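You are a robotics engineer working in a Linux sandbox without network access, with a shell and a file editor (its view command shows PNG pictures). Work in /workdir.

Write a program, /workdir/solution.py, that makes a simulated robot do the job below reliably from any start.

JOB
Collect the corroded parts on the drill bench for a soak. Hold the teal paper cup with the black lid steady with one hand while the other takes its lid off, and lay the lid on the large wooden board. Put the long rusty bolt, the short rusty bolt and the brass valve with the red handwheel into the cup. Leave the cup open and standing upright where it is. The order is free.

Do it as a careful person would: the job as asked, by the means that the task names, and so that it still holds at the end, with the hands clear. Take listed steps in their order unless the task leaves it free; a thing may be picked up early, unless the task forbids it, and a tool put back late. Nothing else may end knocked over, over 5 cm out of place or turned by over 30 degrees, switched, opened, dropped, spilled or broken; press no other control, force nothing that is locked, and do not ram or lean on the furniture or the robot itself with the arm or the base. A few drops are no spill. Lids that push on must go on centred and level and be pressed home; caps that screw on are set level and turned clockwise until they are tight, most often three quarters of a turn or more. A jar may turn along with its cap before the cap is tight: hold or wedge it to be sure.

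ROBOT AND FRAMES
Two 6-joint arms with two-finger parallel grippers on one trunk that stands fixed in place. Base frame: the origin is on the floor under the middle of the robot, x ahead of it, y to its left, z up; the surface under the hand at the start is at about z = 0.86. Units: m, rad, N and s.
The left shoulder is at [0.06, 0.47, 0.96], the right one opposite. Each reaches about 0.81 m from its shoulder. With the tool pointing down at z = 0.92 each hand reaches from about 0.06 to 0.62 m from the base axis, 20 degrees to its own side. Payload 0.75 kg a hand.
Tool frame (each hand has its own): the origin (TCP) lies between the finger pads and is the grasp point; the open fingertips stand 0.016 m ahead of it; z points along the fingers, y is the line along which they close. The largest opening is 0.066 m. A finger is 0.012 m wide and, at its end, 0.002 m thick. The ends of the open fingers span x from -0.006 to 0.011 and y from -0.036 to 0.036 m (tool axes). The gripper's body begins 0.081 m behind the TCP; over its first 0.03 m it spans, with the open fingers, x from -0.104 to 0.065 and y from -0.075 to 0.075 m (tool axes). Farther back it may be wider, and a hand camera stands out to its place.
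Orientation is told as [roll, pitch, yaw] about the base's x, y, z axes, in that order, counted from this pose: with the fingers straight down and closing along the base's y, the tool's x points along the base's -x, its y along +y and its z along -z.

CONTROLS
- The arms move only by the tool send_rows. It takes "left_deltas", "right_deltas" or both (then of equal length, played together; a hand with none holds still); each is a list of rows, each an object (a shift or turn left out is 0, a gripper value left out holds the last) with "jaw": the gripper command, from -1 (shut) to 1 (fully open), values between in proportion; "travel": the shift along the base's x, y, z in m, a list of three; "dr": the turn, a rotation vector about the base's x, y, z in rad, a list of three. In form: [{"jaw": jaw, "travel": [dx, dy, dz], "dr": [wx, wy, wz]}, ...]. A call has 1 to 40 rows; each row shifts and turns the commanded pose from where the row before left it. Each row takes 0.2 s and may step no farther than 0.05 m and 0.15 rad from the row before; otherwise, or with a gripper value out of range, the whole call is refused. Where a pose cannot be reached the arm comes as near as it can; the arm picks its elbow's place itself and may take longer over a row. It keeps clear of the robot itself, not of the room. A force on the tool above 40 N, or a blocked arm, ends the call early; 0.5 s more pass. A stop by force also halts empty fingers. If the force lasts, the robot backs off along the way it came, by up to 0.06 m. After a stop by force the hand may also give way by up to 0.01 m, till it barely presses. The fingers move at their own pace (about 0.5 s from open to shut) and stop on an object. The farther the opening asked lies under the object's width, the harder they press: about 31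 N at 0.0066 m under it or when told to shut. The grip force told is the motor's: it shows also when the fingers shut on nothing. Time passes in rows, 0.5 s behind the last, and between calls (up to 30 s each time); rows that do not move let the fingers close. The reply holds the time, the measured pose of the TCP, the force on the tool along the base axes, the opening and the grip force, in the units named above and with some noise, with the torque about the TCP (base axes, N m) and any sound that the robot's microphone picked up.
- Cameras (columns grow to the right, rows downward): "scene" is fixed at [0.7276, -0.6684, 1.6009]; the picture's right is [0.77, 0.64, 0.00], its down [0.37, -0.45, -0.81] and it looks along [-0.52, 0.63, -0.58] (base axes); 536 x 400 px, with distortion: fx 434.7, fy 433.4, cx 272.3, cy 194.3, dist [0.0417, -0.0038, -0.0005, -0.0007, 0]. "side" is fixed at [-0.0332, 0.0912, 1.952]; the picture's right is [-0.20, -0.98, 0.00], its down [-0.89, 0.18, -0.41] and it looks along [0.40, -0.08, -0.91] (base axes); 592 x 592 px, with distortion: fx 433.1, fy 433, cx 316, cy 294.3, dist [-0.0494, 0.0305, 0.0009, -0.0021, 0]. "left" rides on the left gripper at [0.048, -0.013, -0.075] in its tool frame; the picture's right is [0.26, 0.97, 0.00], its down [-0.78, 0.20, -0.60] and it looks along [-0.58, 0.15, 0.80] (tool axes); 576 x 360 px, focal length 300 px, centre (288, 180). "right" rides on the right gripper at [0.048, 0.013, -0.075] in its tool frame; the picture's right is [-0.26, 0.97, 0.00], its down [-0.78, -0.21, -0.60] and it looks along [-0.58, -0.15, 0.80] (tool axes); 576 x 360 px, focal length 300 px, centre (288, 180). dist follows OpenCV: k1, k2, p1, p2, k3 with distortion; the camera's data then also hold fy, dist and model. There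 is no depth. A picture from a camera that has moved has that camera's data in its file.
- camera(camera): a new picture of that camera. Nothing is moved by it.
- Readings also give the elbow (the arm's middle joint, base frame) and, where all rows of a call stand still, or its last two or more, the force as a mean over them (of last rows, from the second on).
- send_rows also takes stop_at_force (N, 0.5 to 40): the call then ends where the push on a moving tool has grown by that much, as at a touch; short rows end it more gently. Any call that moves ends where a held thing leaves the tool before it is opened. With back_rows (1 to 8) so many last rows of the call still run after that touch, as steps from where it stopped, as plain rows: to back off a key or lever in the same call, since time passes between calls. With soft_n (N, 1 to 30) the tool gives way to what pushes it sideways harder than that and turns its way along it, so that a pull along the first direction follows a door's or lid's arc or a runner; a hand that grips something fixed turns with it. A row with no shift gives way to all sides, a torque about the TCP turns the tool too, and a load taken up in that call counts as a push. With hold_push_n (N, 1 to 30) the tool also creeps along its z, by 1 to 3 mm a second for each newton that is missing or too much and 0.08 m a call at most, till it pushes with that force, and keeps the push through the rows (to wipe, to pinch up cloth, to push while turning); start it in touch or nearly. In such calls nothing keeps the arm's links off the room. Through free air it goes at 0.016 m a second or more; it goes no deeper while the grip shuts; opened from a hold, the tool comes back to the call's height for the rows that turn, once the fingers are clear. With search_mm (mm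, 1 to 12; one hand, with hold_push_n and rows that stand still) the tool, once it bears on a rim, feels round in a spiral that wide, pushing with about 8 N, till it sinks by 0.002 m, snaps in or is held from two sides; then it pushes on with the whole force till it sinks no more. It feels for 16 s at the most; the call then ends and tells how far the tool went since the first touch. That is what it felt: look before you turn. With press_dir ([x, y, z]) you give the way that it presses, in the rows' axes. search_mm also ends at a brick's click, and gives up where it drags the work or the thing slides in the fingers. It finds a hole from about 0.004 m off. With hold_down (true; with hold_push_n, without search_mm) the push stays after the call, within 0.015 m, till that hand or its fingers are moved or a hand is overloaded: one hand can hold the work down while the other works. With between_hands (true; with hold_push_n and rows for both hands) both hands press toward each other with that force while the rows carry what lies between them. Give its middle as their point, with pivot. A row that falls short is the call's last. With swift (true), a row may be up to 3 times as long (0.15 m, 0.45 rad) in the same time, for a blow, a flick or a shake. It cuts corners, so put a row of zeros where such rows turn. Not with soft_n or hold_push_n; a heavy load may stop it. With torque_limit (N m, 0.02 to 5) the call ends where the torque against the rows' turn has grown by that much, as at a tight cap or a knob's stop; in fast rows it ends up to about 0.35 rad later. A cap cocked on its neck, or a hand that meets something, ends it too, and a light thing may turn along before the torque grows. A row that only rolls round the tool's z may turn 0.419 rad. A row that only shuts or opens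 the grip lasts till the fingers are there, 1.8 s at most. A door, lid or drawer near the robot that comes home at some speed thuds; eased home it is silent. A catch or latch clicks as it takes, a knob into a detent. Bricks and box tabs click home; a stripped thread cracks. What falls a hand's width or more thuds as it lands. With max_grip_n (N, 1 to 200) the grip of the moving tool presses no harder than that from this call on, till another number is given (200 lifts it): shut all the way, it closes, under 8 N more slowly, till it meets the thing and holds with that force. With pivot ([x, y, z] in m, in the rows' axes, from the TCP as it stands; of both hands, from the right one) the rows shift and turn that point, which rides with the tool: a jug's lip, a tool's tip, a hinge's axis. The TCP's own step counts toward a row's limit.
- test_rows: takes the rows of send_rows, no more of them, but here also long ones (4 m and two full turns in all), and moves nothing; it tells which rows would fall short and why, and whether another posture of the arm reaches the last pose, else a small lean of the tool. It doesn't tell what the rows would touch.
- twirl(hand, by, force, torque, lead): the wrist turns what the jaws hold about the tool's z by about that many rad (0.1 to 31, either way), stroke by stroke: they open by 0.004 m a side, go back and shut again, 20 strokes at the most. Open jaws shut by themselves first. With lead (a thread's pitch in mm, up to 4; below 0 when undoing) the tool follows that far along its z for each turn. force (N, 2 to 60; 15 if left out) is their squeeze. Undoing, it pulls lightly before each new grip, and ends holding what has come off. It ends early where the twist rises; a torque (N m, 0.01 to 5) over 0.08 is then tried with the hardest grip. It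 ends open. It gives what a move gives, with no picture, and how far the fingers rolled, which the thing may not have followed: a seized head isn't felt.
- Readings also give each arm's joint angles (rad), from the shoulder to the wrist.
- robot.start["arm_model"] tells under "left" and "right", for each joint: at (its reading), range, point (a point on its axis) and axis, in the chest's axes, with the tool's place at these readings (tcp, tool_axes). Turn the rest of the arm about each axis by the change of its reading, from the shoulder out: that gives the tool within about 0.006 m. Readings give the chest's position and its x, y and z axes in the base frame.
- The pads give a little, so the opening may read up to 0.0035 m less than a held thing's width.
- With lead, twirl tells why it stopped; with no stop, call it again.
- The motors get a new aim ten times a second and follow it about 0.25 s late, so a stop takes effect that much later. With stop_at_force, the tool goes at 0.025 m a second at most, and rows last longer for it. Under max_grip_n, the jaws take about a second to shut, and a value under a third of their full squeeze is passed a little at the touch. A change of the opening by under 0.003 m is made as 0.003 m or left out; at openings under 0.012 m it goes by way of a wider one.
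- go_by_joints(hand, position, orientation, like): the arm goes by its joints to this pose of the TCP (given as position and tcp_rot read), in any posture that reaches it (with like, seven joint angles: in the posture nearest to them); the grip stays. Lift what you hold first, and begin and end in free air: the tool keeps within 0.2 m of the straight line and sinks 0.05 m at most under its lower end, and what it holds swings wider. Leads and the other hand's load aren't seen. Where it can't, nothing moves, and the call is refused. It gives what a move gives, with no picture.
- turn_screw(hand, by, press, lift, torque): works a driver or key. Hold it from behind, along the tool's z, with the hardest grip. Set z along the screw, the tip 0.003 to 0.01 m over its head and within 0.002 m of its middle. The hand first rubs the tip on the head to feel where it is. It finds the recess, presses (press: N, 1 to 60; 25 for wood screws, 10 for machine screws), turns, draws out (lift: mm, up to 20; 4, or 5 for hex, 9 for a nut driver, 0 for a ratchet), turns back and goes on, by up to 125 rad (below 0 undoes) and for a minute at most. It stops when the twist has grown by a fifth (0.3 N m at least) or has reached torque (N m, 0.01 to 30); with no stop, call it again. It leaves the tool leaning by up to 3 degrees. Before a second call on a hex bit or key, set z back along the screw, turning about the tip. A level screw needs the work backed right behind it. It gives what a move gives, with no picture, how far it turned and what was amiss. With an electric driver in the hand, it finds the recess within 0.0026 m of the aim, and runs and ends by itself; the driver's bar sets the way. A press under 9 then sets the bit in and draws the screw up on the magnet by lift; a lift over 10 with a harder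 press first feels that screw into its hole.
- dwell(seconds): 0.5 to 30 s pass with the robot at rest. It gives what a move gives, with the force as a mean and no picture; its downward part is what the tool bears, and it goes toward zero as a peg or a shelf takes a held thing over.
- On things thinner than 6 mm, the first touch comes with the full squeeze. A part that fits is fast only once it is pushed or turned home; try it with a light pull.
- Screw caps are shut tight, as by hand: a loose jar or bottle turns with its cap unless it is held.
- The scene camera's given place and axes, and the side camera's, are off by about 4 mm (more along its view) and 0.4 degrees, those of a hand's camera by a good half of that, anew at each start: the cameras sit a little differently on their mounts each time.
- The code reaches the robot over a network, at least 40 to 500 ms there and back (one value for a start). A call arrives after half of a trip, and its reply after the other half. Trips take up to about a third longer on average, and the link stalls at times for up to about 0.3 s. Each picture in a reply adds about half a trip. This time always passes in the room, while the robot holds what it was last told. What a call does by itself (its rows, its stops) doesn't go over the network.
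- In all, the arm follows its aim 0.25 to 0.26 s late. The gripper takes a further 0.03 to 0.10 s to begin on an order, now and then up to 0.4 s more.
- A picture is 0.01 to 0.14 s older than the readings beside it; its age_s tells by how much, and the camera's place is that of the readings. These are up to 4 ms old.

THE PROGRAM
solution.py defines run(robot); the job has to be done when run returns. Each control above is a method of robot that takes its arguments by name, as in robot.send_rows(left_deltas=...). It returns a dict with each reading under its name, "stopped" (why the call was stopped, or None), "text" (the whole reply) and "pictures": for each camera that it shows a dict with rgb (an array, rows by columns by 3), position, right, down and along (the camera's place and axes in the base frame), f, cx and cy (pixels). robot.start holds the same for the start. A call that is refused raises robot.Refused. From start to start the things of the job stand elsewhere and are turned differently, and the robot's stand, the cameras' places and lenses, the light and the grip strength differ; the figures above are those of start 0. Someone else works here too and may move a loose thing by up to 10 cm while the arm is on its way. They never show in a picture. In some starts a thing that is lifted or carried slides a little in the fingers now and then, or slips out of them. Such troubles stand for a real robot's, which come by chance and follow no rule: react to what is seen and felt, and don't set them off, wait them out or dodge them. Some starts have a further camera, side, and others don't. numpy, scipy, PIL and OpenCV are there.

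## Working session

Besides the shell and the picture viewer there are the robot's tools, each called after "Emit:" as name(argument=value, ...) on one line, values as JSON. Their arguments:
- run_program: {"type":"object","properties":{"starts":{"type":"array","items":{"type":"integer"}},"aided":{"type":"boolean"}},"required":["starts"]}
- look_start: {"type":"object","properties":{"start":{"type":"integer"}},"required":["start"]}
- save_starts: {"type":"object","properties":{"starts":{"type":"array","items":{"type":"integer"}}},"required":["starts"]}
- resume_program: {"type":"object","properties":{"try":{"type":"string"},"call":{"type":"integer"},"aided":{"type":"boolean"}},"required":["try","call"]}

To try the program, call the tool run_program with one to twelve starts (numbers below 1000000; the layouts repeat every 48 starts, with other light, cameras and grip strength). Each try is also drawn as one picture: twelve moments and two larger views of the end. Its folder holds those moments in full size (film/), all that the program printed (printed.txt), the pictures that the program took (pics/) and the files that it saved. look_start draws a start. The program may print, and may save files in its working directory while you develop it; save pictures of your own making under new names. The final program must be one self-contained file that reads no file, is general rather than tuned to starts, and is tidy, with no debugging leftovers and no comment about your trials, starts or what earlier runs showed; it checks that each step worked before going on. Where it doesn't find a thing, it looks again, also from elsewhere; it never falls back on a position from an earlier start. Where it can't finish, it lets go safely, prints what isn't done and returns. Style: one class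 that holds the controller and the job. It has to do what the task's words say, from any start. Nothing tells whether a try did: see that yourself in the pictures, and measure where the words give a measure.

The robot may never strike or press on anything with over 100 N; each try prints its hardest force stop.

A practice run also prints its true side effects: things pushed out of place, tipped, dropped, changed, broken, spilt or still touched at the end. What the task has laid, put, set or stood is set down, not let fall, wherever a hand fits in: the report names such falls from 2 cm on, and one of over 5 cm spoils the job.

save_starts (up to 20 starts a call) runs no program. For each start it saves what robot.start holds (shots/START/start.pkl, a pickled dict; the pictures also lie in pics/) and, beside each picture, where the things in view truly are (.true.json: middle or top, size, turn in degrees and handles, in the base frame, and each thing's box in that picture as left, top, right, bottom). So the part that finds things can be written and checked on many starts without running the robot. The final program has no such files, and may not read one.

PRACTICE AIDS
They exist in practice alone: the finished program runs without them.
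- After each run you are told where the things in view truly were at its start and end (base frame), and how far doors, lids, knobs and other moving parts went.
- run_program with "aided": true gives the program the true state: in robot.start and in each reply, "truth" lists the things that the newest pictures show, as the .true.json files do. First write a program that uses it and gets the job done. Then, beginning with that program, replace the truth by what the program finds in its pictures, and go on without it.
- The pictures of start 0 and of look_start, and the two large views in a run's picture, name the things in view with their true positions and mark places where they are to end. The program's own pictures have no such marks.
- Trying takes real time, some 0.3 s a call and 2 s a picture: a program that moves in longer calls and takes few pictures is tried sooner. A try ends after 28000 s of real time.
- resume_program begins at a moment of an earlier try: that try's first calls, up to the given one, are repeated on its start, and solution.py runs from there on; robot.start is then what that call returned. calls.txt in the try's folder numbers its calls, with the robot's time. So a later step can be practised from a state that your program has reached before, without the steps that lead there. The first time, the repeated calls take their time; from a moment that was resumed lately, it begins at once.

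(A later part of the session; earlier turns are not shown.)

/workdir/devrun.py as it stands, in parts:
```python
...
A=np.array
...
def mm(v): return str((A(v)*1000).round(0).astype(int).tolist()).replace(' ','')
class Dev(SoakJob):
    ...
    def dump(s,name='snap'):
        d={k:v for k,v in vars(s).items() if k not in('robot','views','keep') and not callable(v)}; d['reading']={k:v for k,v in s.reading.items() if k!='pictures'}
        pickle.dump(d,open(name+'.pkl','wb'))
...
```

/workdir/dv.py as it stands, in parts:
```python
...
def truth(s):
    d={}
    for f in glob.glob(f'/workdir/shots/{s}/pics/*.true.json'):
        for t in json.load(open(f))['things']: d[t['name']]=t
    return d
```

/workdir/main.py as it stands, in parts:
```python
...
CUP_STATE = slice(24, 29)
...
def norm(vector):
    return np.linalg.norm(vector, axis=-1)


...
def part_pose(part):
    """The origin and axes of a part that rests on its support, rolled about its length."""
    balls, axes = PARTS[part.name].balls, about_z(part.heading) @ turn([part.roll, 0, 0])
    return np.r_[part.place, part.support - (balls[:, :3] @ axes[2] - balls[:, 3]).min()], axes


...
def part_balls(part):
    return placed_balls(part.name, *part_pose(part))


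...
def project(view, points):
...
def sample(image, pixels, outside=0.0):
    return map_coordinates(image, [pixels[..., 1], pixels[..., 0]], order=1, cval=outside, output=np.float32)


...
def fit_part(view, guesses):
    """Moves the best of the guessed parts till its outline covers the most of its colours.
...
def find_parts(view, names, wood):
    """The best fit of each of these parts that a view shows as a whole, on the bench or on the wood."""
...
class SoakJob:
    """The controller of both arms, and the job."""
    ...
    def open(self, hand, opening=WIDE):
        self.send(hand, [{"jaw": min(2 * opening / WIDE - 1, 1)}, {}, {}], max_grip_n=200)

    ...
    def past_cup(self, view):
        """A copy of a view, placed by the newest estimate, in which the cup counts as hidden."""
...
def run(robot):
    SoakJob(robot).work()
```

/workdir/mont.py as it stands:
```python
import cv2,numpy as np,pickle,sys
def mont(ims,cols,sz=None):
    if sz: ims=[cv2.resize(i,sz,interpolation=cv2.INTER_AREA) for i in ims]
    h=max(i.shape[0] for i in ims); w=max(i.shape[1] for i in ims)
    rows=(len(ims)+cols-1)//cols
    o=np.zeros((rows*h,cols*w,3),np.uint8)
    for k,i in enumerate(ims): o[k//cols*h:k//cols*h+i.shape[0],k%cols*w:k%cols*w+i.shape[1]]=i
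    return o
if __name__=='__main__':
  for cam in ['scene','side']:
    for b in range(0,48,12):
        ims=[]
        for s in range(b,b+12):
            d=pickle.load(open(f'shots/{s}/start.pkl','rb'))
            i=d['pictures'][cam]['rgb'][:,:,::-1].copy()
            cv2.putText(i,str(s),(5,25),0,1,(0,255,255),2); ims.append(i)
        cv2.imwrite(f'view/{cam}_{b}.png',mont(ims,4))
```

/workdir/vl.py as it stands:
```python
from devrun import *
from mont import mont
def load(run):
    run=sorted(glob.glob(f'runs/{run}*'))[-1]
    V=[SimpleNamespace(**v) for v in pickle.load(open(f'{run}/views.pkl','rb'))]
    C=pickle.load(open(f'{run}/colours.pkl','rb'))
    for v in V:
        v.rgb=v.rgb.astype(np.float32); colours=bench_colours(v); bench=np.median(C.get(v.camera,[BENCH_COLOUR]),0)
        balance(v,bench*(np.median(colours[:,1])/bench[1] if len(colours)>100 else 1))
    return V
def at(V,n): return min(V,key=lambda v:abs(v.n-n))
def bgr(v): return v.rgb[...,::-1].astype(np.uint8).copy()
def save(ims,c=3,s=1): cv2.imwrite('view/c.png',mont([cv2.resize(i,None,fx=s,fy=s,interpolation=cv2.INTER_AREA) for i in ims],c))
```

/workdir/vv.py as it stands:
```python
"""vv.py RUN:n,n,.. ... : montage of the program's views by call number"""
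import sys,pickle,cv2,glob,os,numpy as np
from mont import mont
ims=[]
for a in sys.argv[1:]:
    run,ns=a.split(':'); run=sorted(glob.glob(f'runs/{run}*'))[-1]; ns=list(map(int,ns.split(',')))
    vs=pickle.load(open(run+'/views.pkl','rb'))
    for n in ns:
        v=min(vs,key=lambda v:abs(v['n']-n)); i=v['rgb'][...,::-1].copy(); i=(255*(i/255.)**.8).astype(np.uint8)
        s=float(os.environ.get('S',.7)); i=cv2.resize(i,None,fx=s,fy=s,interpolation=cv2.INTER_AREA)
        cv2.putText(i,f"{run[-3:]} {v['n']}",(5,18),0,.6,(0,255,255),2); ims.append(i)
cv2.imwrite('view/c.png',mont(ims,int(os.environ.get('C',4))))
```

```bash
cd /workdir && sed -n '/^249 /,$p' runs/061_start136/log.txt | grep -v "notice [a-z]* w0.[0-9]*$" | sed -E 's/  +/ /g' | cut -c1-150 | head -90; cat src/c_things.py
```

```text
249 373 <free_from_part() True from 248 cup[422,63,941]y-60t0 short bolt[424,12,868]y-148t60
251 373 notice side w0.076 s:[129,-434]150d f0.84m0.16b0.12c0.93
255 378 <look_at([553,-422]) view from 251 
259 382 <look_at([439,2]) view from 255 
263 386 <look_at([553,-422]) view from 259 
267 390 <look_at([298,-255]) view from 263 
270 393 <look_at([498,-222]) view from 267 
273 396 <look_at([370,-100]) view from 270 
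277 400 <look_at([370,-300]) view from 273 
281 404 <look_at([370,100]) view from 277 
286 410 <look_at([370,-480]) view from 281 
286 410 <look_at([370,280]) None from 286 
290 415 <look_at([510,-100]) view from 286 
293 418 <look_at([510,-300]) view from 290 
297 421 <look_at([510,100]) view from 293 
301 426 <look_at([510,-480]) view from 297 
301 426 <look_at([510,280]) None from 301 
305 430 <look_at([650,-100]) view from 301 
308 432 <look_at([650,-300]) view from 305 
312 438 <look_at([650,100]) view from 308 
316 444 <look_at([650,-480]) view from 312 
316 444 <look_at([650,280]) None from 316 
316 444 <survey(['short bolt'],[498,-222]) False from 249 
320 451 <look_at([420,64,942],0.24) view from 316 
320 451 shows right 1 1 [2,-32,156] cold 0.03
323 454 sight left True False [419,66,941] [-0. 0.1] cup[421,63,941]y-58t0
325 459 <release_cup() None from 320 cup[421,63,941]y-58t0 short bolt[424,12,868]y-148t60
331 470 <rest(right) True from 325 
341 482 <rest(left) True from 337 
341 482 <look_at([419,66,942],0.24) view from 331 
341 482 shows left 1 1 [16,21,151] cold 0.06
341 482 <release_cup() None from 341 cup[421,63,941]y-58t0 short bolt[424,12,868]y-148t60
347 490 <look_at([419,66,942],0.24) view from 341 
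347 490 shows right 1 1 [-46,-16,153] cold 0.11
347 490 <release_cup() None from 347 cup[421,63,941]y-58t0 short bolt[424,12,868]y-148t60
352 498 <rest(right) True from 347 
363 510 <rest(left) True from 358 
363 510 <look_at([419,66,942],0.24) view from 352 
363 510 shows left 1 1 [-37,36,149] cold 0.18
363 510 <release_cup() None from 363 cup[421,63,941]y-58t0 short bolt[424,12,868]y-148t60
363 510 <lies_in_cup(short bolt) False from 316 cup[421,63,941]y-58t0 short bolt[424,12,868]y-148t60
363 510 INCUP 358 -101 v[-3,-1,910]y83t85 l[4,16,920]y22t90 s[49,13,868]y-148t60
363 510 <collect(short bolt) False from 225 cup[421,63,941]y-58t0 short bolt[424,12,868]y-148t60
365 510 notice side w0.076 s:[129,-435]-30d f0.88m0.11b0.14c0.93
369 515 <look_at([553,-423]) view from 365 
374 520 <look_at([438,3]) view from 369 
378 524 <look_at([553,-423]) view from 374 
381 527 <look_at([370,-100]) view from 378 
384 530 notice right w0.076 s:[129,-439]150d f0.88m0.12b0.16c0.85
384 530 <look_at([370,-300]) view from 381 
384 530 <survey(['short bolt'],None) True from 363 
384 530 <release_cup() None from 384 cup[421,63,941]y-58t0 short bolt[424,12,868]y-148t60
387 535 <rest(right) True from 384 
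387 535 <hand_for({heading=3.18 roll=0.00}) None from 384 cup[421,63,941]y-58t0 short bolt[424,12,868]y-148t60
393 539 <look_at([553,-427]) view from 389 
396 542 <look_at([553,-427]) view from 393 
399 545 <look_at([553,-427]) view from 396 
403 549 <look_at([370,-100]) view from 399 
406 552 <look_at([425,13]) view from 403 
410 556 <look_at([370,-300]) view from 406 
414 561 <look_at([370,100]) view from 410 
418 566 <look_at([370,-480]) view from 414 
425 575 <rest(left) True from 422 
425 575 <look_at([370,280]) view from 418 
429 580 <look_at([510,-100]) view from 425 
432 583 <look_at([510,-300]) view from 429 
436 587 <look_at([510,100]) view from 432 
441 592 <look_at([510,-480]) view from 436 
448 601 <rest(left) True from 445 
448 601 <look_at([510,280]) view from 441 
452 605 <look_at([650,-100]) view from 448 
455 609 <look_at([650,-300]) view from 452 
459 614 <look_at([650,100]) view from 455 
463 620 <look_at([650,-480]) view from 459 
472 632 <rest(left) True from 468 
472 632 <look_at([650,280]) view from 463 
472 632 <survey(['short bolt'],[553,-427]) False from 387 
477 640 <look_at([419,66,942],0.24) view from 472 
477 640 shows right 1 1 [17,-13,152] cold 0.08
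477 640 <release_cup() None from 477 cup[421,63,941]y-58t0 short bolt[424,12,868]y-148t60
482 648 <rest(right) True from 477 
488 656 <look_at([419,66,942],0.24) view from 482 
488 656 shows right 1 1 [-50,-17,152] cold 0.12
488 656 <release_cup() None from 488 cup[421,63,941]y-58t0 short bolt[424,12,868]y-148t60
493 663 <rest(right) True from 488 
499 669 <look_at([419,66,942],0.24) view from 493 
499 669 shows right 1 1 [-18,-61,150] cold 0.06
499 669 <release_cup() None from 499 cup[421,63,941]y-58t0 short bolt[424,12,868]y-148t60
504 675 <rest(right) True from 499 
515 688 <rest(left) True from 510 
def on_map(view, mask, height):
    """A view's mask as it falls on the bench's map at a height; hidden cells are left out."""
    pixels = project(view, MAP + (height - TABLE) * UP).astype(np.float32)
    steep = view.place[2] - height > 0.4 * norm(MAP[..., :2] - view.place[:2])
    return steep & (cv2.remap((mask & (view.hidden == 0)).astype(np.uint8), pixels, None, cv2.INTER_NEAREST) > 0)


def closed(mask, gap):
    """A mask on the map with its gaps up to this width filled."""
    return cv2.morphologyEx(mask.astype(np.uint8), cv2.MORPH_CLOSE, np.ones((int(gap / CELL) | 1,) * 2)) > 0


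def opened(mask, width):
    """A mask on the map without what is narrower than this."""
    return ~closed(~mask, width)


def wood_evidence(view):
    """For each cell of the map: 1 if the view shows a piece of wood on it, -1 if bare bench, else 0."""
    wood = np.all([closed(on_map(view, view.wood, z), 0.02) for z in (TABLE + 0.003, BOARD_TOP)], axis=0)
    pale = view.bench & (view.red - view.blue < 0.1)
    bare = on_map(view, pale, TABLE) | on_map(view, pale, BOARD_TOP)
    return np.where(wood & (MAP[..., 0] > view.edge + 0.02), 1.0, -1.0 * bare)


def fit_board(votes):
    """How far each cell of the map lies inside the board that fits the votes best; None if none does."""
    def inside(offsets, angle):
        return (BOARD_SIZE / 2 - np.abs(offsets @ about_z(angle)[:2, :2])).min(-1)

    votes, fits = np.sign(votes), []
    for angle in np.arange(18) * np.pi / 18:
        depth = inside(CELL * np.moveaxis(np.mgrid[-45:46, -45:46], 0, -1), angle)
        within, around = (cv2.filter2D(votes, -1, kernel / kernel.sum(), borderType=cv2.BORDER_CONSTANT)
                          for kernel in (depth > 0, (depth <= 0) & (depth > -0.02)))
        best = np.unravel_index((within - 0.5 * around).argmax(), votes.shape)
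        fits.append((within[best] - 0.5 * around[best], within[best], MAP[best][:2], angle))
    _, share, middle, angle = max(fits, key=lambda fit: fit[0])
    return inside(MAP[..., :2] - middle, angle) if share > 0.45 else None


def distances(mask):
    """How far each cell of the map lies inside a mask (m)."""
    return CELL * cv2.distanceTransform(np.pad(mask, 1, "edge").astype(np.uint8), cv2.DIST_L2, 5)[1:-1, 1:-1]


def map_value(field, points):
    cells = np.clip(np.round((points[..., :2] - MAP[0, 0, :2]) / CELL).astype(int), 0, np.array(field.shape) - 1)
    return field[cells[..., 0], cells[..., 1]]


def drill_evidence(view):
    """How much more dark than bright bench the drill's outline would cover at each of its places (m2)."""
    votes = ((1.0 * view.grey - (view.bench & (view.light > -0.3))) * (view.hidden == 0))[::4, ::4]
    ground = at_height(view, 4 * np.argwhere(np.ones_like(votes))[:, ::-1], TABLE)
    on_bench = ((ground - view.place) @ view.axes[:, 2] > 0) & np.all(np.abs(ground[:, :2] - [0.57, 0.5]) < [0.24, 0.6], 1)
    votes *= on_bench.reshape(votes.shape)
    corners = np.array([list(product(*box.reshape(2, 3).T)) for box in DRILL[:3]])
    covered = [votes[reduce(paint_hull, boxes, np.zeros(votes.shape, np.uint8)) > 0].sum()
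               for boxes in project(view, DRILL_PLACES[:, None, None] + corners) / 4]
    return covered * (4 * norm(DRILL_PLACES + TABLE * UP - view.place) / view.lens[0, 0]) ** 2


def cover(view, balls, pixels):
    """How much of each pixel the balls cover."""
    radii = balls[:, 3] * view.lens[0, 0] / np.maximum((balls[:, :3] - view.place) @ view.axes[:, 2], 0.02)
    offsets = pixels[:, None] - project(view, balls[:, :3])
    return np.clip(radii + 0.5 - np.sqrt(np.einsum("ijk,ijk->ij", offsets, offsets)), 0, 1)


def fit_part(view, guesses):
    """Moves the best of the guessed parts till its outline covers the most of its colours.

    Shares of that outline's area: found is on those colours, missed on bare ground, beside left out.
    """
    name, middle = guesses[0].name, np.r_[guesses[0].place, guesses[0].support + 0.015]
    scale = view.lens[0, 0] / max((middle - view.place) @ view.axes[:, 2], 0.05)
    steps = np.arange(-0.13 * scale, 0.13 * scale, max(1, round(0.0018 * scale)))
    pixels = np.round(project(view, middle) + np.stack(np.meshgrid(steps, steps), -1).reshape(-1, 2))
    reach = np.vstack([part_balls(guess) for guess in guesses]) + [0, 0, 0, 0.018]
    pixels = pixels[cover(view, reach[::1 + len(reach) // 60], pixels).max(1) > 0]
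    free = view.hidden == 0
    colours = (view.brass, view.wheel) if name == "valve" else (view.rust,)
    inside = at_height(view, pixels, middle[2])[:, 0] - view.edge
    match = np.stack([sample(colour & free, pixels) * (inside > -0.025) for colour in colours], -1)
    ground = np.maximum(sample(view.bench | view.wood, pixels), inside < 0.015) * sample(free, pixels) * (1 - match.max(1))
    wheel = PARTS[name].balls[:, 2] > 0.03

    def rated(part, way=0.0, angle=0.0):
        part = SimpleNamespace(**{**vars(part), "place": part.place + way, "heading": part.heading + angle})
        covered = cover(view, part_balls(part), pixels)
        rim = covered[:, wheel].max(1, initial=0)
        body = covered[:, ~wheel].max(1) * (1 - rim)
        sums = (body @ match.max(1) + rim @ match[:, -1], body @ ground + rim @ (ground + match[:, 0]),
                (1 - body - rim) @ match.max(1))
        part.found, part.missed, part.beside = np.array(sums) / ((body + rim).sum() + 1e-6)
        part.score = sums[0] - sums[1]
        return part

    def refined(part):
        for step in (0.006, 0.003, 0.0015, 0.0007):
            for _ in range(6):
                along = step * level(part.heading)[:2]
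                moves = ((along, 0), (along[::-1] * [-1, 1], 0), (0 * along, step / 0.03))
                best = max((rated(part, sign * way, sign * angle) for way, angle in moves for sign in (1, -1)), key=score)
                if best.score <= part.score:
                    break
                part = best
        return part

    score = attrgetter("score")
    part = max(map(refined, sorted(map(rated, guesses), key=score)[-3:]), key=score)
    ring = cover(view, part_balls(part) + [0, 0, 0, 0.01], pixels).max(1) - cover(view, part_balls(part), pixels).max(1)
    part.clear = ring @ ground / (ring.sum() + 1e-6)
    if name != "valve":
        ends = cover(view, part_balls(part)[[0, -1]] + np.outer([-0.015, 0.018], [*level(part.heading), 0]), pixels)
        part.clear = min(part.clear, 0.2 + (ground @ ends / (ends.sum(0) + 1e-6)).min())
    least, most = (0.5, 0.4) if name == "valve" else (0.7, 0.2)
    part.whole = min(part.found, part.clear) > least and part.missed < most and part.beside < 0.5
    part.near = view.hand is not None
    return part


def fit_hold(view, name, hold, place, axes):
    """A held part's origin and axes in the tool frame, as it has turned and slid between the fingers."""
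    warm = (view.red - view.blue > 0.08) & ~view.teal
    votes = [2 * mask - 1 for mask in (warm, warm & (view.red + view.blue > 0.05))]
    ring, pads = level(np.arange(12) * np.pi / 6), 0.008 * UP
    drums = [(np.roll(np.vstack([radius * ring + end * UP for end in ends]), axis + 1, 1), reddish)
             for axis, *ends, radius, reddish in PARTS[name].drums]

    def moved(by):
        pivot = about_y(by[1] / 0.04)
        return pivot @ (hold[0] - pads) + pads + by * [1, 0, 1], pivot @ hold[1]

    def score(by):
        (origin, own_axes), masks = moved(by), np.zeros((2, *warm.shape), np.uint8)
        for points, reddish in drums:
            paint_hull(masks[int(reddish)], project(view, place + (origin + points @ own_axes.T) @ axes.T))
        return votes[0][masks[0] > masks[1]].sum() + votes[1][masks[1] > 0].sum() - 30000 * norm(by * [1, 0.5, 1])

    best = max(np.array(list(product((-0.01, 0, 0.01), np.arange(-0.03, 0.061, 0.01), (-0.005, 0, 0.005)))), key=score)
    for step in np.repeat((0.004, 0.002, 0.001), 3):
        best = max(best + step * np.array(list(product((0, 1, -1), repeat=3))), key=score)
    return moved(best)


def patches(view, mask, least, most):
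    """The pixels of each patch of a mask that lies on the bench and is of about this area (m2)."""
    pixels = np.argwhere(mask & (view.hidden == 0))[:, ::-1]
    if not len(pixels):
        return
    places = at_height(view, pixels, TABLE + 0.015)
    depths, mask = (places - view.place) @ view.axes[:, 2], np.zeros_like(mask)
    keep = (depths > 0) & (view.place[2] - TABLE > 0.45 * norm(places - view.place)) & (places[:, 0] > view.edge - 0.025)
    pixels, places, depths = pixels[keep], places[keep], depths[keep]
    mask[pixels[:, 1], pixels[:, 0]] = True
    labels = cv2.connectedComponents(grown(mask, 1).astype(np.uint8))[1][pixels[:, 1], pixels[:, 0]]
    for label in np.flatnonzero(np.bincount(labels) > 8):
        own = labels == label
        x, y, _ = places[own].mean(0)
        if least < np.sum((depths[own] / view.lens[0, 0]) ** 2) < most and view.edge < x < 0.8 and abs(y) < 0.68:
            yield pixels[own]


def find_parts(view, names, wood):
    """The best fit of each of these parts that a view shows as a whole, on the bench or on the wood."""
    def guess(name, place, heading, roll=0.0):
        return SimpleNamespace(name=name, place=place[:2], heading=heading, roll=roll, support=support)

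    def support_of(pixels):
        return BOARD_TOP if map_value(wood, at_height(view, pixels.mean(0), BOARD_TOP + 0.01)[0]) > 0.01 else TABLE

    fits = []
    for pixels in patches(view, view.rust & ~grown(view.wheel, 2), 0.0003, 0.003) if set(names) - {"valve"} else ():
        support = support_of(pixels)
        points = at_height(view, pixels, support + 0.008)
        along = np.linalg.svd(points - points.mean(0), full_matrices=False)[2][0]
        first, last = np.percentile((points - points.mean(0)) @ along, [1, 99])
        name, half = ("long bolt", 0.054) if last - first > 0.092 else ("short bolt", 0.039)
        if name in names and 0.05 < last - first < 0.14:
            fits.append(fit_part(view, [guess(name, points.mean(0) + along * (end - sign * half), heading_of(along) + flip)
                                        for end, sign in ((first, -1), (last, 1)) for flip in (0, np.pi)]))
    for pixels in patches(view, view.wheel, 0.00005, 0.002) if "valve" in names else ():
        support, guesses = support_of(pixels), []
        for heading, roll in product(np.arange(12) * np.pi / 6, PARTS["valve"].rolls):
            origin, axes = part_pose(guess("valve", np.zeros(2), heading, roll))
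            hub = origin + 0.038 * axes[:, 2]
            guesses.append(guess("valve", at_height(view, pixels.mean(0), hub[2])[0] - hub, heading, roll))
        fits.append(fit_part(view, guesses))
    return {fit.name: fit for fit in sorted(fits, key=lambda fit: fit.found - fit.missed - fit.beside) if fit.whole}


def find_traces(view, names, wood):
    """Places on the bench that show the colours of these parts."""
    masks = [view.wheel] * ("valve" in names) + [view.rust & ~grown(view.wheel, 4)] * bool(set(names) - {"valve"})
    places = [at_height(view, pixels.mean(0), TABLE + 0.02)[0, :2]
              for mask in masks for pixels in patches(view, mask, 0.00015, 0.003)]
    return [place for place in places if place[0] < 0.7 and abs(place[1] + 0.1) < 0.5 and map_value(wood, place) < -0.02]


def find_lid(view, near):
    """The middle of the lid if a view shows it lying within 6 cm of a place, else None.

    It is told by the round edge of its top and by that top being smooth and colder in colour than paper.
    """
    cells = 0.001 * np.dstack(np.mgrid[-110:111, -110:111, :1])
    pixels = project(view, near + cells + LID_HEIGHT * UP)
    rise = np.array(np.gradient(sample(view.light, pixels)))
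    rise /= np.hypot(np.hypot(*rise), 0.03)
    radius, (x, y, _) = norm(cells[60:-60, 60:-60]), np.moveaxis(unit(cells[60:-60, 60:-60]), -1, 0)

    def mean(image, where, weight=1.0):
        return cv2.filter2D(image.astype(float), -1, weight * where / where.sum())[50:-50, 50:-50]

    ring = np.abs(radius - LID_TOP) < 0.001
    edge = mean(rise[0] ** 2, ring, x * x) + mean(rise[0] * rise[1], ring, 2 * x * y) + mean(rise[1] ** 2, ring, y * y)
    plain = mean(sample(view.cold, pixels) * (1 - np.sum(rise ** 2, 0)), radius < LID_TOP - 0.005)
    best = np.unravel_index((edge + 2 * plain).argmax(), edge.shape)
    return near + cells[50:-50, 50:-50][best] if edge[best] > 0.6 and plain[best] > 0.45 else None


def through_mouth(view, cup):
    """The pixels that look into the cup, and the area that each covers there (m2)."""
    mouth = on_cup(cup, np.arange(16) * np.pi / 8, CUP_RIM, 0.04)
    depth = (on_cup(cup, 0, CUP_RIM / 2, 0) - view.place) @ view.axes[:, 2]
    return paint_hull(np.zeros_like(view.hidden), project(view, mouth)) > 0, (depth / view.lens[0, 0]) ** 2


def count_in_cup(view, cup):
    """How many valves and how many bolts a view shows in the cup."""
    inside, area = through_mouth(view, cup)
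    rust = cv2.morphologyEx(np.uint8(inside & view.brown & ~grown(view.wheel, 3)), cv2.MORPH_OPEN, np.ones((3, 3)))
    sizes = area * cv2.connectedComponentsWithStats(rust, connectivity=4)[2][1:, 4]
    return int(area * np.sum(inside & view.brass) > 0.0002), np.sum(sizes > 0.00005)
```

```bash
cd /workdir && cat > t62.py <<'EOF'
from vl import *
V=load('061_start136'); ims=[]
d=pickle.load(open('runs/061_start136/snap363.pkl','rb')); j=SoakJob.__new__(SoakJob); vars(j).update(d)
for n in (259,374,406,273,384,251):
    v=at(V,n); w=j.past_cup(v); im=bgr(v); im[w.hidden>0]=im[w.hidden>0]*.6
    t=v.truth['short bolt']; print(n,v.camera,mm(v.place),t['centre'],t['yaw'],t['tilt'])
    f=fit_part(w,[SimpleNamespace(name='short bolt',place=A(t['centre'][:2]),heading=np.radians(t['yaw'])+k,roll=0,support=TABLE) for k in (0,np.pi)])
    print('   ',mm(f.place),f'f{f.found:.2f}m{f.missed:.2f}b{f.beside:.2f}c{f.clear:.2f}', find_parts(w,['short bolt'],j.wood).keys())
    p=project(v,A(t['centre'])); cv2.circle(im,tuple(map(int,p)),30,(0,0,255),1)
    ims.append(im[:360,:576] if v.hand else im[100:460,:576])
save(ims,3,.8)
EOF
python t62.py
```

```text
259 right [451,-127,1151] [0.424, 0.012, 0.868] -148.0 60
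    [424,14] f0.91m0.01b0.07c0.40 dict_keys([])
374 right [432,-40,1176] [0.424, 0.012, 0.868] -148.0 60
    [423,13] f0.93m0.01b0.08c0.43 dict_keys([])
406 right [421,-29,1176] [0.424, 0.012, 0.868] -148.0 60
    [423,14] f0.94m0.02b0.07c0.36 dict_keys([])
273 right [364,-142,1175] [0.424, 0.012, 0.868] -148.0 60
    [423,13] f0.84m0.01b0.09c0.20 dict_keys([])
384 right [319,-266,1173] [0.424, 0.012, 0.868] -148.0 60
    [424,12] f0.00m0.00b0.00c0.00 dict_keys(['short bolt'])
251 side [324,212,2008] [0.424, 0.012, 0.868] -148.0 60
    [421,17] f0.00m0.00b0.00c0.02 dict_keys(['short bolt'])
```

View /workdir/view/c.png

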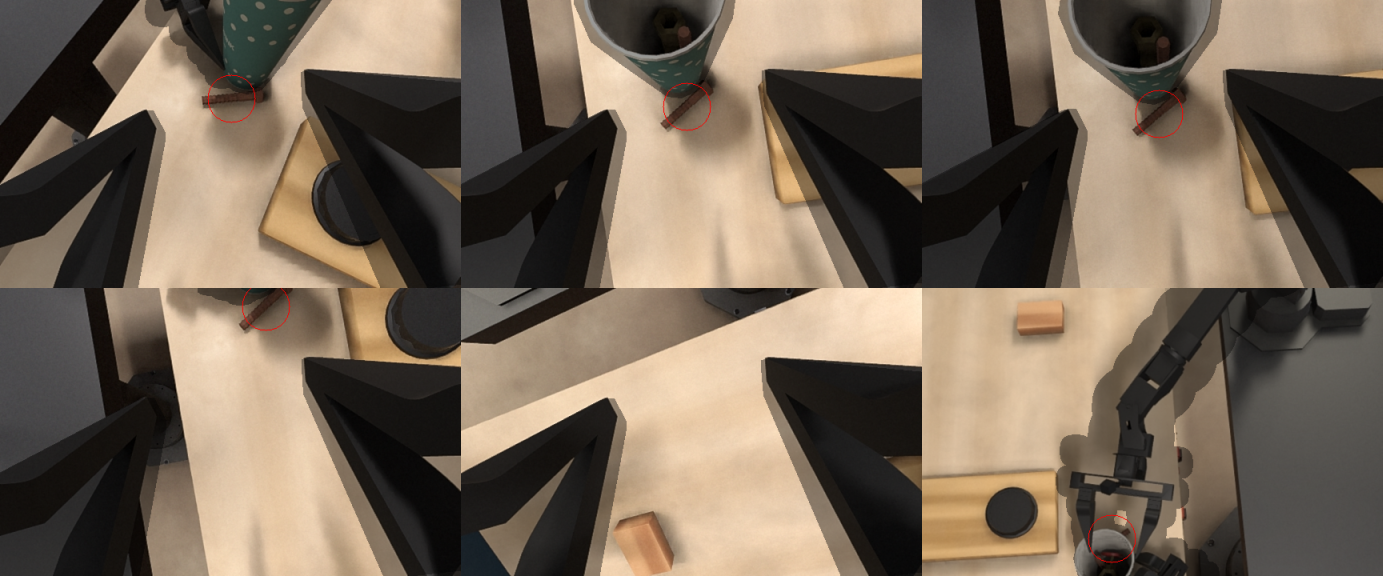

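```bash
cd /workdir && nproc && cat > t63.py <<'EOF'
import os; os.environ['OMP_NUM_THREADS']='1'; os.environ['OPENBLAS_NUM_THREADS']='1'
from vl import *
import devrun
cv2.setNumThreads(1)
from multiprocessing import Pool
def one(run):
    out=[]
    try:
        V=load(run[5:]); d=pickle.load(open(run+'/prep.pkl','rb'))
    except Exception as e: return out
    j=SoakJob.__new__(SoakJob); vars(j).update(d)
    for v in V:
        if not hasattr(v,'noticed') or not v.truth: continue
        j.state[CUP_STATE]=v.noticed[0]; j.cup_height=v.noticed[1]
        h=v.hand; v.hand=None; w=j.past_cup(v); w.hand=v.hand=h
        fits=[]; f0=devrun.fit_part
        def rec(view,g):
            f=f0(view,g); fits.append(f); return f
        devrun.fit_part=rec
        try: find_parts(w,['long bolt','short bolt'],j.wood)
        finally: devrun.fit_part=f0
        for f in fits:
            if f.found<.55: continue
            t={n:v.truth.get(n) for n in ('long bolt','short bolt')}
            dist={n:norm(f.place-x['centre'][:2])+(1 if x['centre'][2]>.905 else 0) if x else 9 for n,x in t.items()}
            label='true' if dist[f.name]<(.012 if h else .035) else 'other' if min(dist.values())<.05 else 'false'
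            p=project(w,part_pose(f)[0]); r=int(.08*w.lens[0,0]/norm(part_pose(f)[0]-w.place))
            M=np.float32([[60/r,0,60-p[0]*60/r],[0,60/r,60-p[1]*60/r]])
            im=bgr(w); im[w.hidden>0]=im[w.hidden>0]*.7
            crop=lambda a,interp=cv2.INTER_LINEAR: cv2.warpAffine(a,M,(120,120),flags=interp)
            core=project(w,part_balls(f)[1:-2,:3])
            out.append(dict(run=run[5:],n=v.n,cam=v.camera,fit=f,label=label,im=crop(im),light=np.median(sample(w.light,core)),red=np.median(sample(w.red,core)),blue=np.median(sample(w.blue,core))))
    return out
if __name__=='__main__':
    runs=[r for r in sorted(glob.glob('runs/0[56]*')) if os.path.exists(r+'/prep.pkl') and os.path.exists(r+'/colours.pkl')]
    print(len(runs))
    with Pool(os.cpu_count()) as p: res=sum(p.map(one,runs[-60:],1),[])
    pickle.dump(res,open('cands.pkl','wb')); print(len(res))
EOF
time python t63.py
```

```text
2
43
978
real	2m42.181s
user	4m34.813s
sys	0m6.595s
```

```bash
cd /workdir && cat > t64.py <<'EOF'
from vl import *
R=pickle.load(open('cands.pkl','rb'))
for hand in (True,False):
    for lab in ('true','other','false'):
        r=[x for x in R if x['label']==lab and x['fit'].near==hand]
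        w=[x for x in r if x['fit'].whole]
        print('hand' if hand else 'fixed',lab,len(r),'whole',len(w),'light',np.percentile([x['light'] for x in w] or [0],[0,5,50,95,100]).round(2),'red',np.percentile([x['red'] for x in w] or [0],[0,5,50,95,100]).round(2),'blue',np.percentile([x['blue'] for x in w] or [0],[0,5,50,95,100]).round(2))
ims=[]
for x in R:
    f=x['fit']
    if x['label']!='true' and f.found>.7 and f.missed<.2 and f.beside<.5 and f.near:
        im=x['im'].copy(); cv2.putText(im,f"{x['run'][-3:]}.{x['n']} {x['label'][0]}{f.name[0]}",(2,11),0,.4,(0,255,255),1); cv2.putText(im,f"c{f.clear:.2f} L{x['light']:.1f} r{x['red']:.2f}",(2,115),0,.38,(0,0,255) if f.whole else (255,255,0),1); ims.append(im)
print(len(ims)); save(ims[:96],12,1)
EOF
python t64.py
```

```text
hand true 362 whole 175 light [-1.71 -1.18 -0.95 -0.85 -0.74] red [0.23 0.25 0.27 0.29 0.38] blue [-0.17 -0.09 -0.06 -0.04 -0.03]
hand other 94 whole 5 light [-1.35 -1.35 -0.9  -0.87 -0.87] red [0.27 0.27 0.28 0.35 0.37] blue [-0.17 -0.15 -0.08 -0.06 -0.05]
hand false 72 whole 2 light [-0.86 -0.85 -0.83 -0.8  -0.8 ] red [0.26 0.26 0.26 0.26 0.26] blue [-0.2  -0.2  -0.2  -0.19 -0.19]
fixed true 357 whole 271 light [-1.42 -1.25 -0.98 -0.87 -0.84] red [0.19 0.22 0.25 0.3  0.33] blue [-0.18 -0.14 -0.08 -0.04 -0.02]
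fixed other 30 whole 0 light [0. 0. 0. 0. 0.] red [0. 0. 0. 0. 0.] blue [0. 0. 0. 0. 0.]
fixed false 63 whole 17 light [-0.84 -0.83 -0.79 -0.71 -0.7 ] red [0.26 0.26 0.27 0.28 0.29] blue [-0.24 -0.23 -0.22 -0.21 -0.21]
72
```

View /workdir/view/c.png

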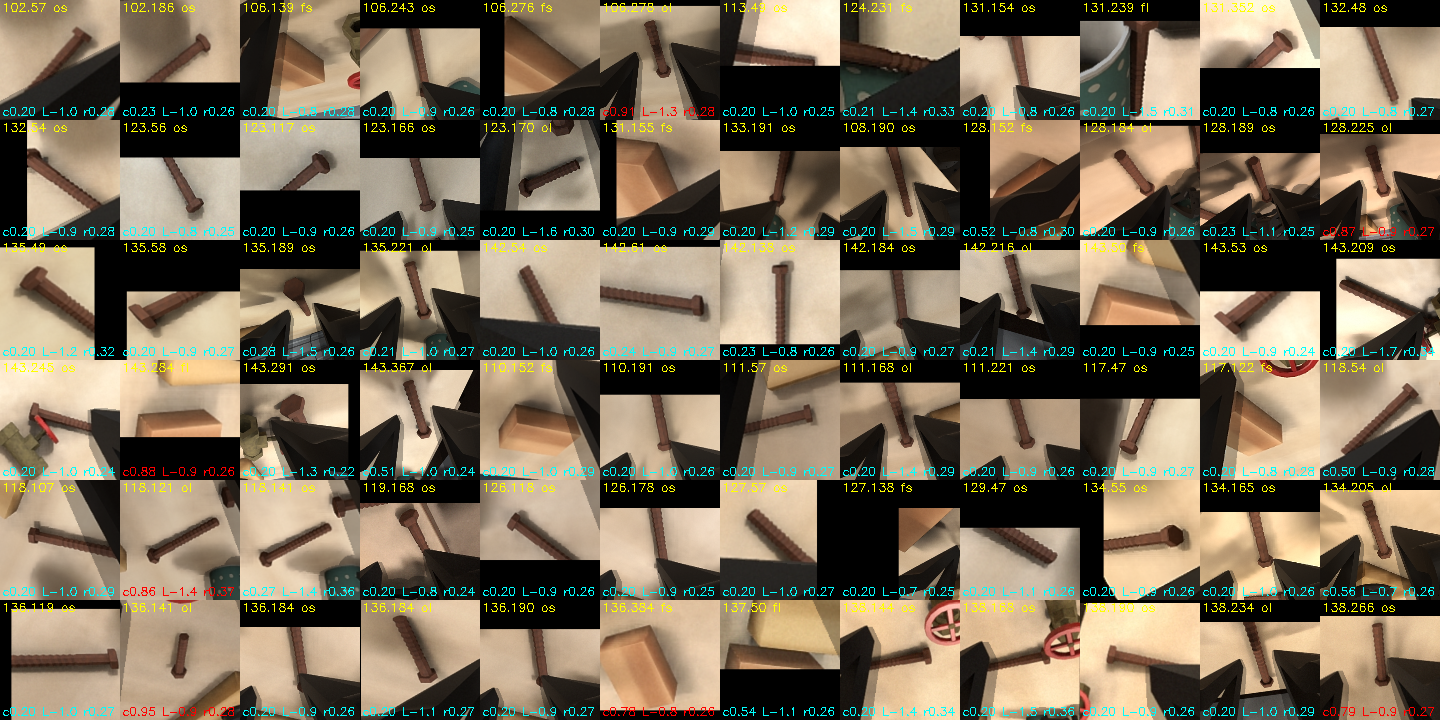

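```bash
cd /workdir && cat > t64.py <<'EOF'
from vl import *
R=pickle.load(open('cands.pkl','rb'))
for x in R: x['hue']=x['red']+x['blue']
for hand in (True,False):
    for lab in ('true','false'):
        r=[x for x in R if x['label']==lab and x['fit'].near==hand and x['fit'].found>.7]
        print(hand,lab,len(r),np.percentile([x['hue'] for x in r],[0,2,10,50,90,98,100]).round(2))
ims=[]
ok=lambda x: x['hue']>.09 and x['fit'].found>.82 and x['fit'].missed<.12 and x['fit'].beside<.3
print('true newly accepted',sum(ok(x) and x['label']=='true' and not x['fit'].whole for x in R if x['fit'].near))
sel=[x for x in R if ok(x) and not x['fit'].whole and (x['label']=='false' or x['label']=='other' and x['fit'].name[0]=='l')]
sel+=[x for x in R if x['label']=='false' and x['hue']>.08 and x['fit'].found>.7]
sel+=[x for x in R if x['label']=='true' and x['hue']<.11 and x['fit'].found>.7]
for x in sel:
    f=x['fit']
    im=x['im'].copy(); cv2.putText(im,f"{x['run'][-3:]}.{x['n']} {x['label'][0]}{f.name[0]} {x['cam'][:2]}",(2,11),0,.4,(0,255,255),1); cv2.putText(im,f"f{f.found:.2f} b{f.beside:.2f} h{x['hue']:.2f}",(2,115),0,.36,(0,0,255) if f.whole else (255,255,0),1); ims.append(im)
print(len(ims)); save(ims[:60],10,1)
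EOF
python t64.py
```

```text
True true 327 [0.16 0.18 0.19 0.21 0.22 0.23 0.26]
True false 37 [0.03 0.04 0.05 0.06 0.12 0.18 0.19]
False true 333 [0.07 0.1  0.13 0.17 0.2  0.22 0.23]
False false 43 [0.04 0.04 0.04 0.05 0.07 0.08 0.08]
true newly accepted 93
24
```

View /workdir/view/c.png

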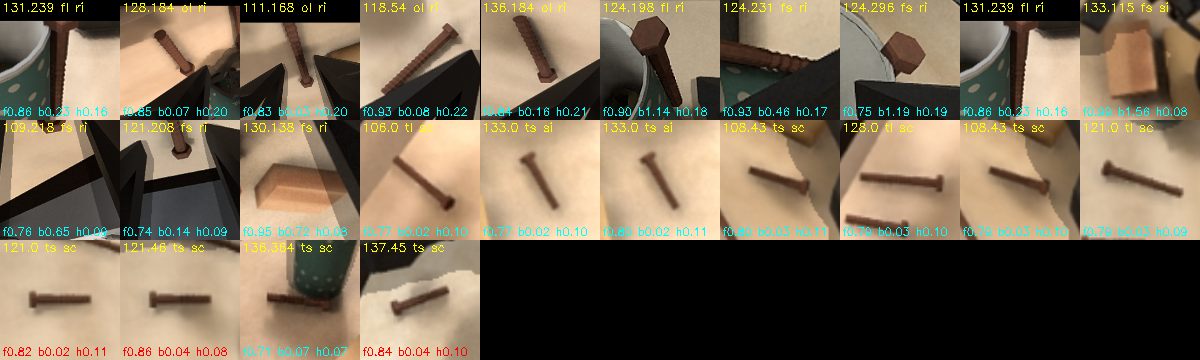

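```bash
cd /workdir && sed -n '/^135 /,/^22[0-9] /p' runs/061_start138/log.txt | sed -E 's/  +/ /g' | cut -c1-170 | head -50; sed -n '160,183p' runs/061_start138/calls.txt | awk '{printf "%s:%s ", $1,substr($4,1,4)}'; S=.8 C=3 python vv.py 061_start138:169,171,174
```

```text
135 205 <regrip_cup() True from 121 cup[362,124,941]y-52t0 lid[566,-44,898]y-108t0
138 208 sight right True False [358,120,941] [0.1 0. ] cup[363,124,941]y-52t0
138 208 <calibrate(right,1) True from 135 
144 218 notice right w0.080 l:[-5,-4]-3d f0.62m0.05b0.07c0.20 s:[-7,-5]5d f0.39m0.00b0.03c0.20
146 221 notice right w0.080 v:[-8,-2]-3d f0.89m0.09b0.33c0.78
149 231 closed r [256,-319,879] F [-2. -4. 8.] op 0.0442 7.6 cup[363,123,941]y-52t0 valve[262,-293,888]y-86t0
153 236 closed r [255,-319,879] F [-5. -3. 10.] op 0.0421 33.2 cup[363,122,941]y-51t0 valve[262,-293,888]y-86t0
156 241 <pick(right,valve) None from 138 cup[363,122,941]y-51t0 valve[262,-293,888]y-86t0
157 244 <free_from_part() True from 156 cup[363,122,941]y-51t0 valve[262,-293,888]y-86t0
158 244 notice scene w0.080
159 244 notice side w0.080
163 250 notice right w0.080 v:[-10,-2]-2d f0.83m0.15b0.21c0.83 l:[-8,-4]-1d f0.96m0.04b0.09c0.94
163 250 <look_at([253,-295]) view from 159 
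163 250 <survey(['valve'],[253,-295]) True from 157 
168 258 notice right w0.080 v:[-8,-3]0d f0.83m0.09b0.26c0.56 l:[-8,-4]-6d f0.58m0.02b0.16c0.20 s:[-7,-7]5d f0.58m0.01b0.04c0.20
170 260 notice right w0.080 v:[-8,-3]-1d f0.92m0.07b0.37c0.74 l:[-8,-4]-11d f0.38m0.04b0.07c0.20
176 274 closed r [257,-321,880] F [-3. -9. 23.] op 0.0471 8.4 cup[363,122,941]y-51t0 valve[262,-293,888]y-86t0
180 279 closed r [256,-321,880] F [ -9. -11. 23.] op 0.0447 33.3 cup[363,122,941]y-51t0 valve[262,-293,888]y-86t0
181 280 NOTE send_rows stopped in row 1 (right hand): the force on the to []
183 284 <pick(right,valve) None from 163 cup[363,122,941]y-51t0 valve[262,-293,888]y-86t0
184 285 <free_from_part() True from 183 cup[363,122,941]y-51t0 valve[262,-293,888]y-86t0
185 285 notice scene w0.080
186 285 notice side w0.080 v:[-2,-3]-1d f0.52m0.14b0.06c0.58
190 292 notice right w0.080 v:[-10,-2]-3d f0.83m0.15b0.24c0.81 l:[-8,-4]-3d f0.56m0.04b0.05c0.20
190 292 <look_at([260,-296]) view from 186 
190 292 <survey(['valve'],[252,-295]) True from 184 
198 306 notice right w0.080 v:[-7,-1]-1d f0.76m0.21b0.14c0.83
200 309 notice right w0.080 v:[-8,-3]-2d f0.87m0.11b0.25c0.80
203 319 closed r [256,-271,879] F [ 2. 3. 11.] op 0.0432 6.9 cup[363,122,941]y-51t0 valve[262,-293,888]y-86t0
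204 321 inhand valve send_rows [-24,8,-3] op 0.0299 33.9 dip 76 xup -0.25 t 0
205 322 closed r [255,-271,879] F [ 1. 4. 11.] op 0.0299 32.5 cup[363,122,941]y-51t0 valve[264,-294,888]y-89t0
207 326 <pick(right,valve) {end=0.00 roll=0.00 tilt=0.25 lean=0.00} from 190 cup[363,122,941]y-51t0 valve[282,-262,975]y-88t1
207 326 OFFBENCH [275,-265,993]
208 328 OFFBENCH [294,-89,1104]
209 330 OFFBENCH [295,-40,1112]
215 336 hover valve 3 dip 16.0 q [67. 74. 31.] F 21.0
219 346 <put_in_cup({end=0.00 roll=0.00 tilt=0.25 lean=0.00}) True from 207 cup[363,122,941]y-51t0 valve[364,125,927]y-125t86
220 347 <free_from_part() True from 219 cup[363,122,941]y-51t0 valve[364,125,926]y-121t86
160:go_b 161:go_b 162:dwel 163:came 164:go_b 165:go_b 166:dwel 167:send 168:came 169:send 170:came 171:send 172:send 173:send 174:send 175:send 176:send 177:send 178:send 179:send 180:send 181:send 182:send 183:send 
```

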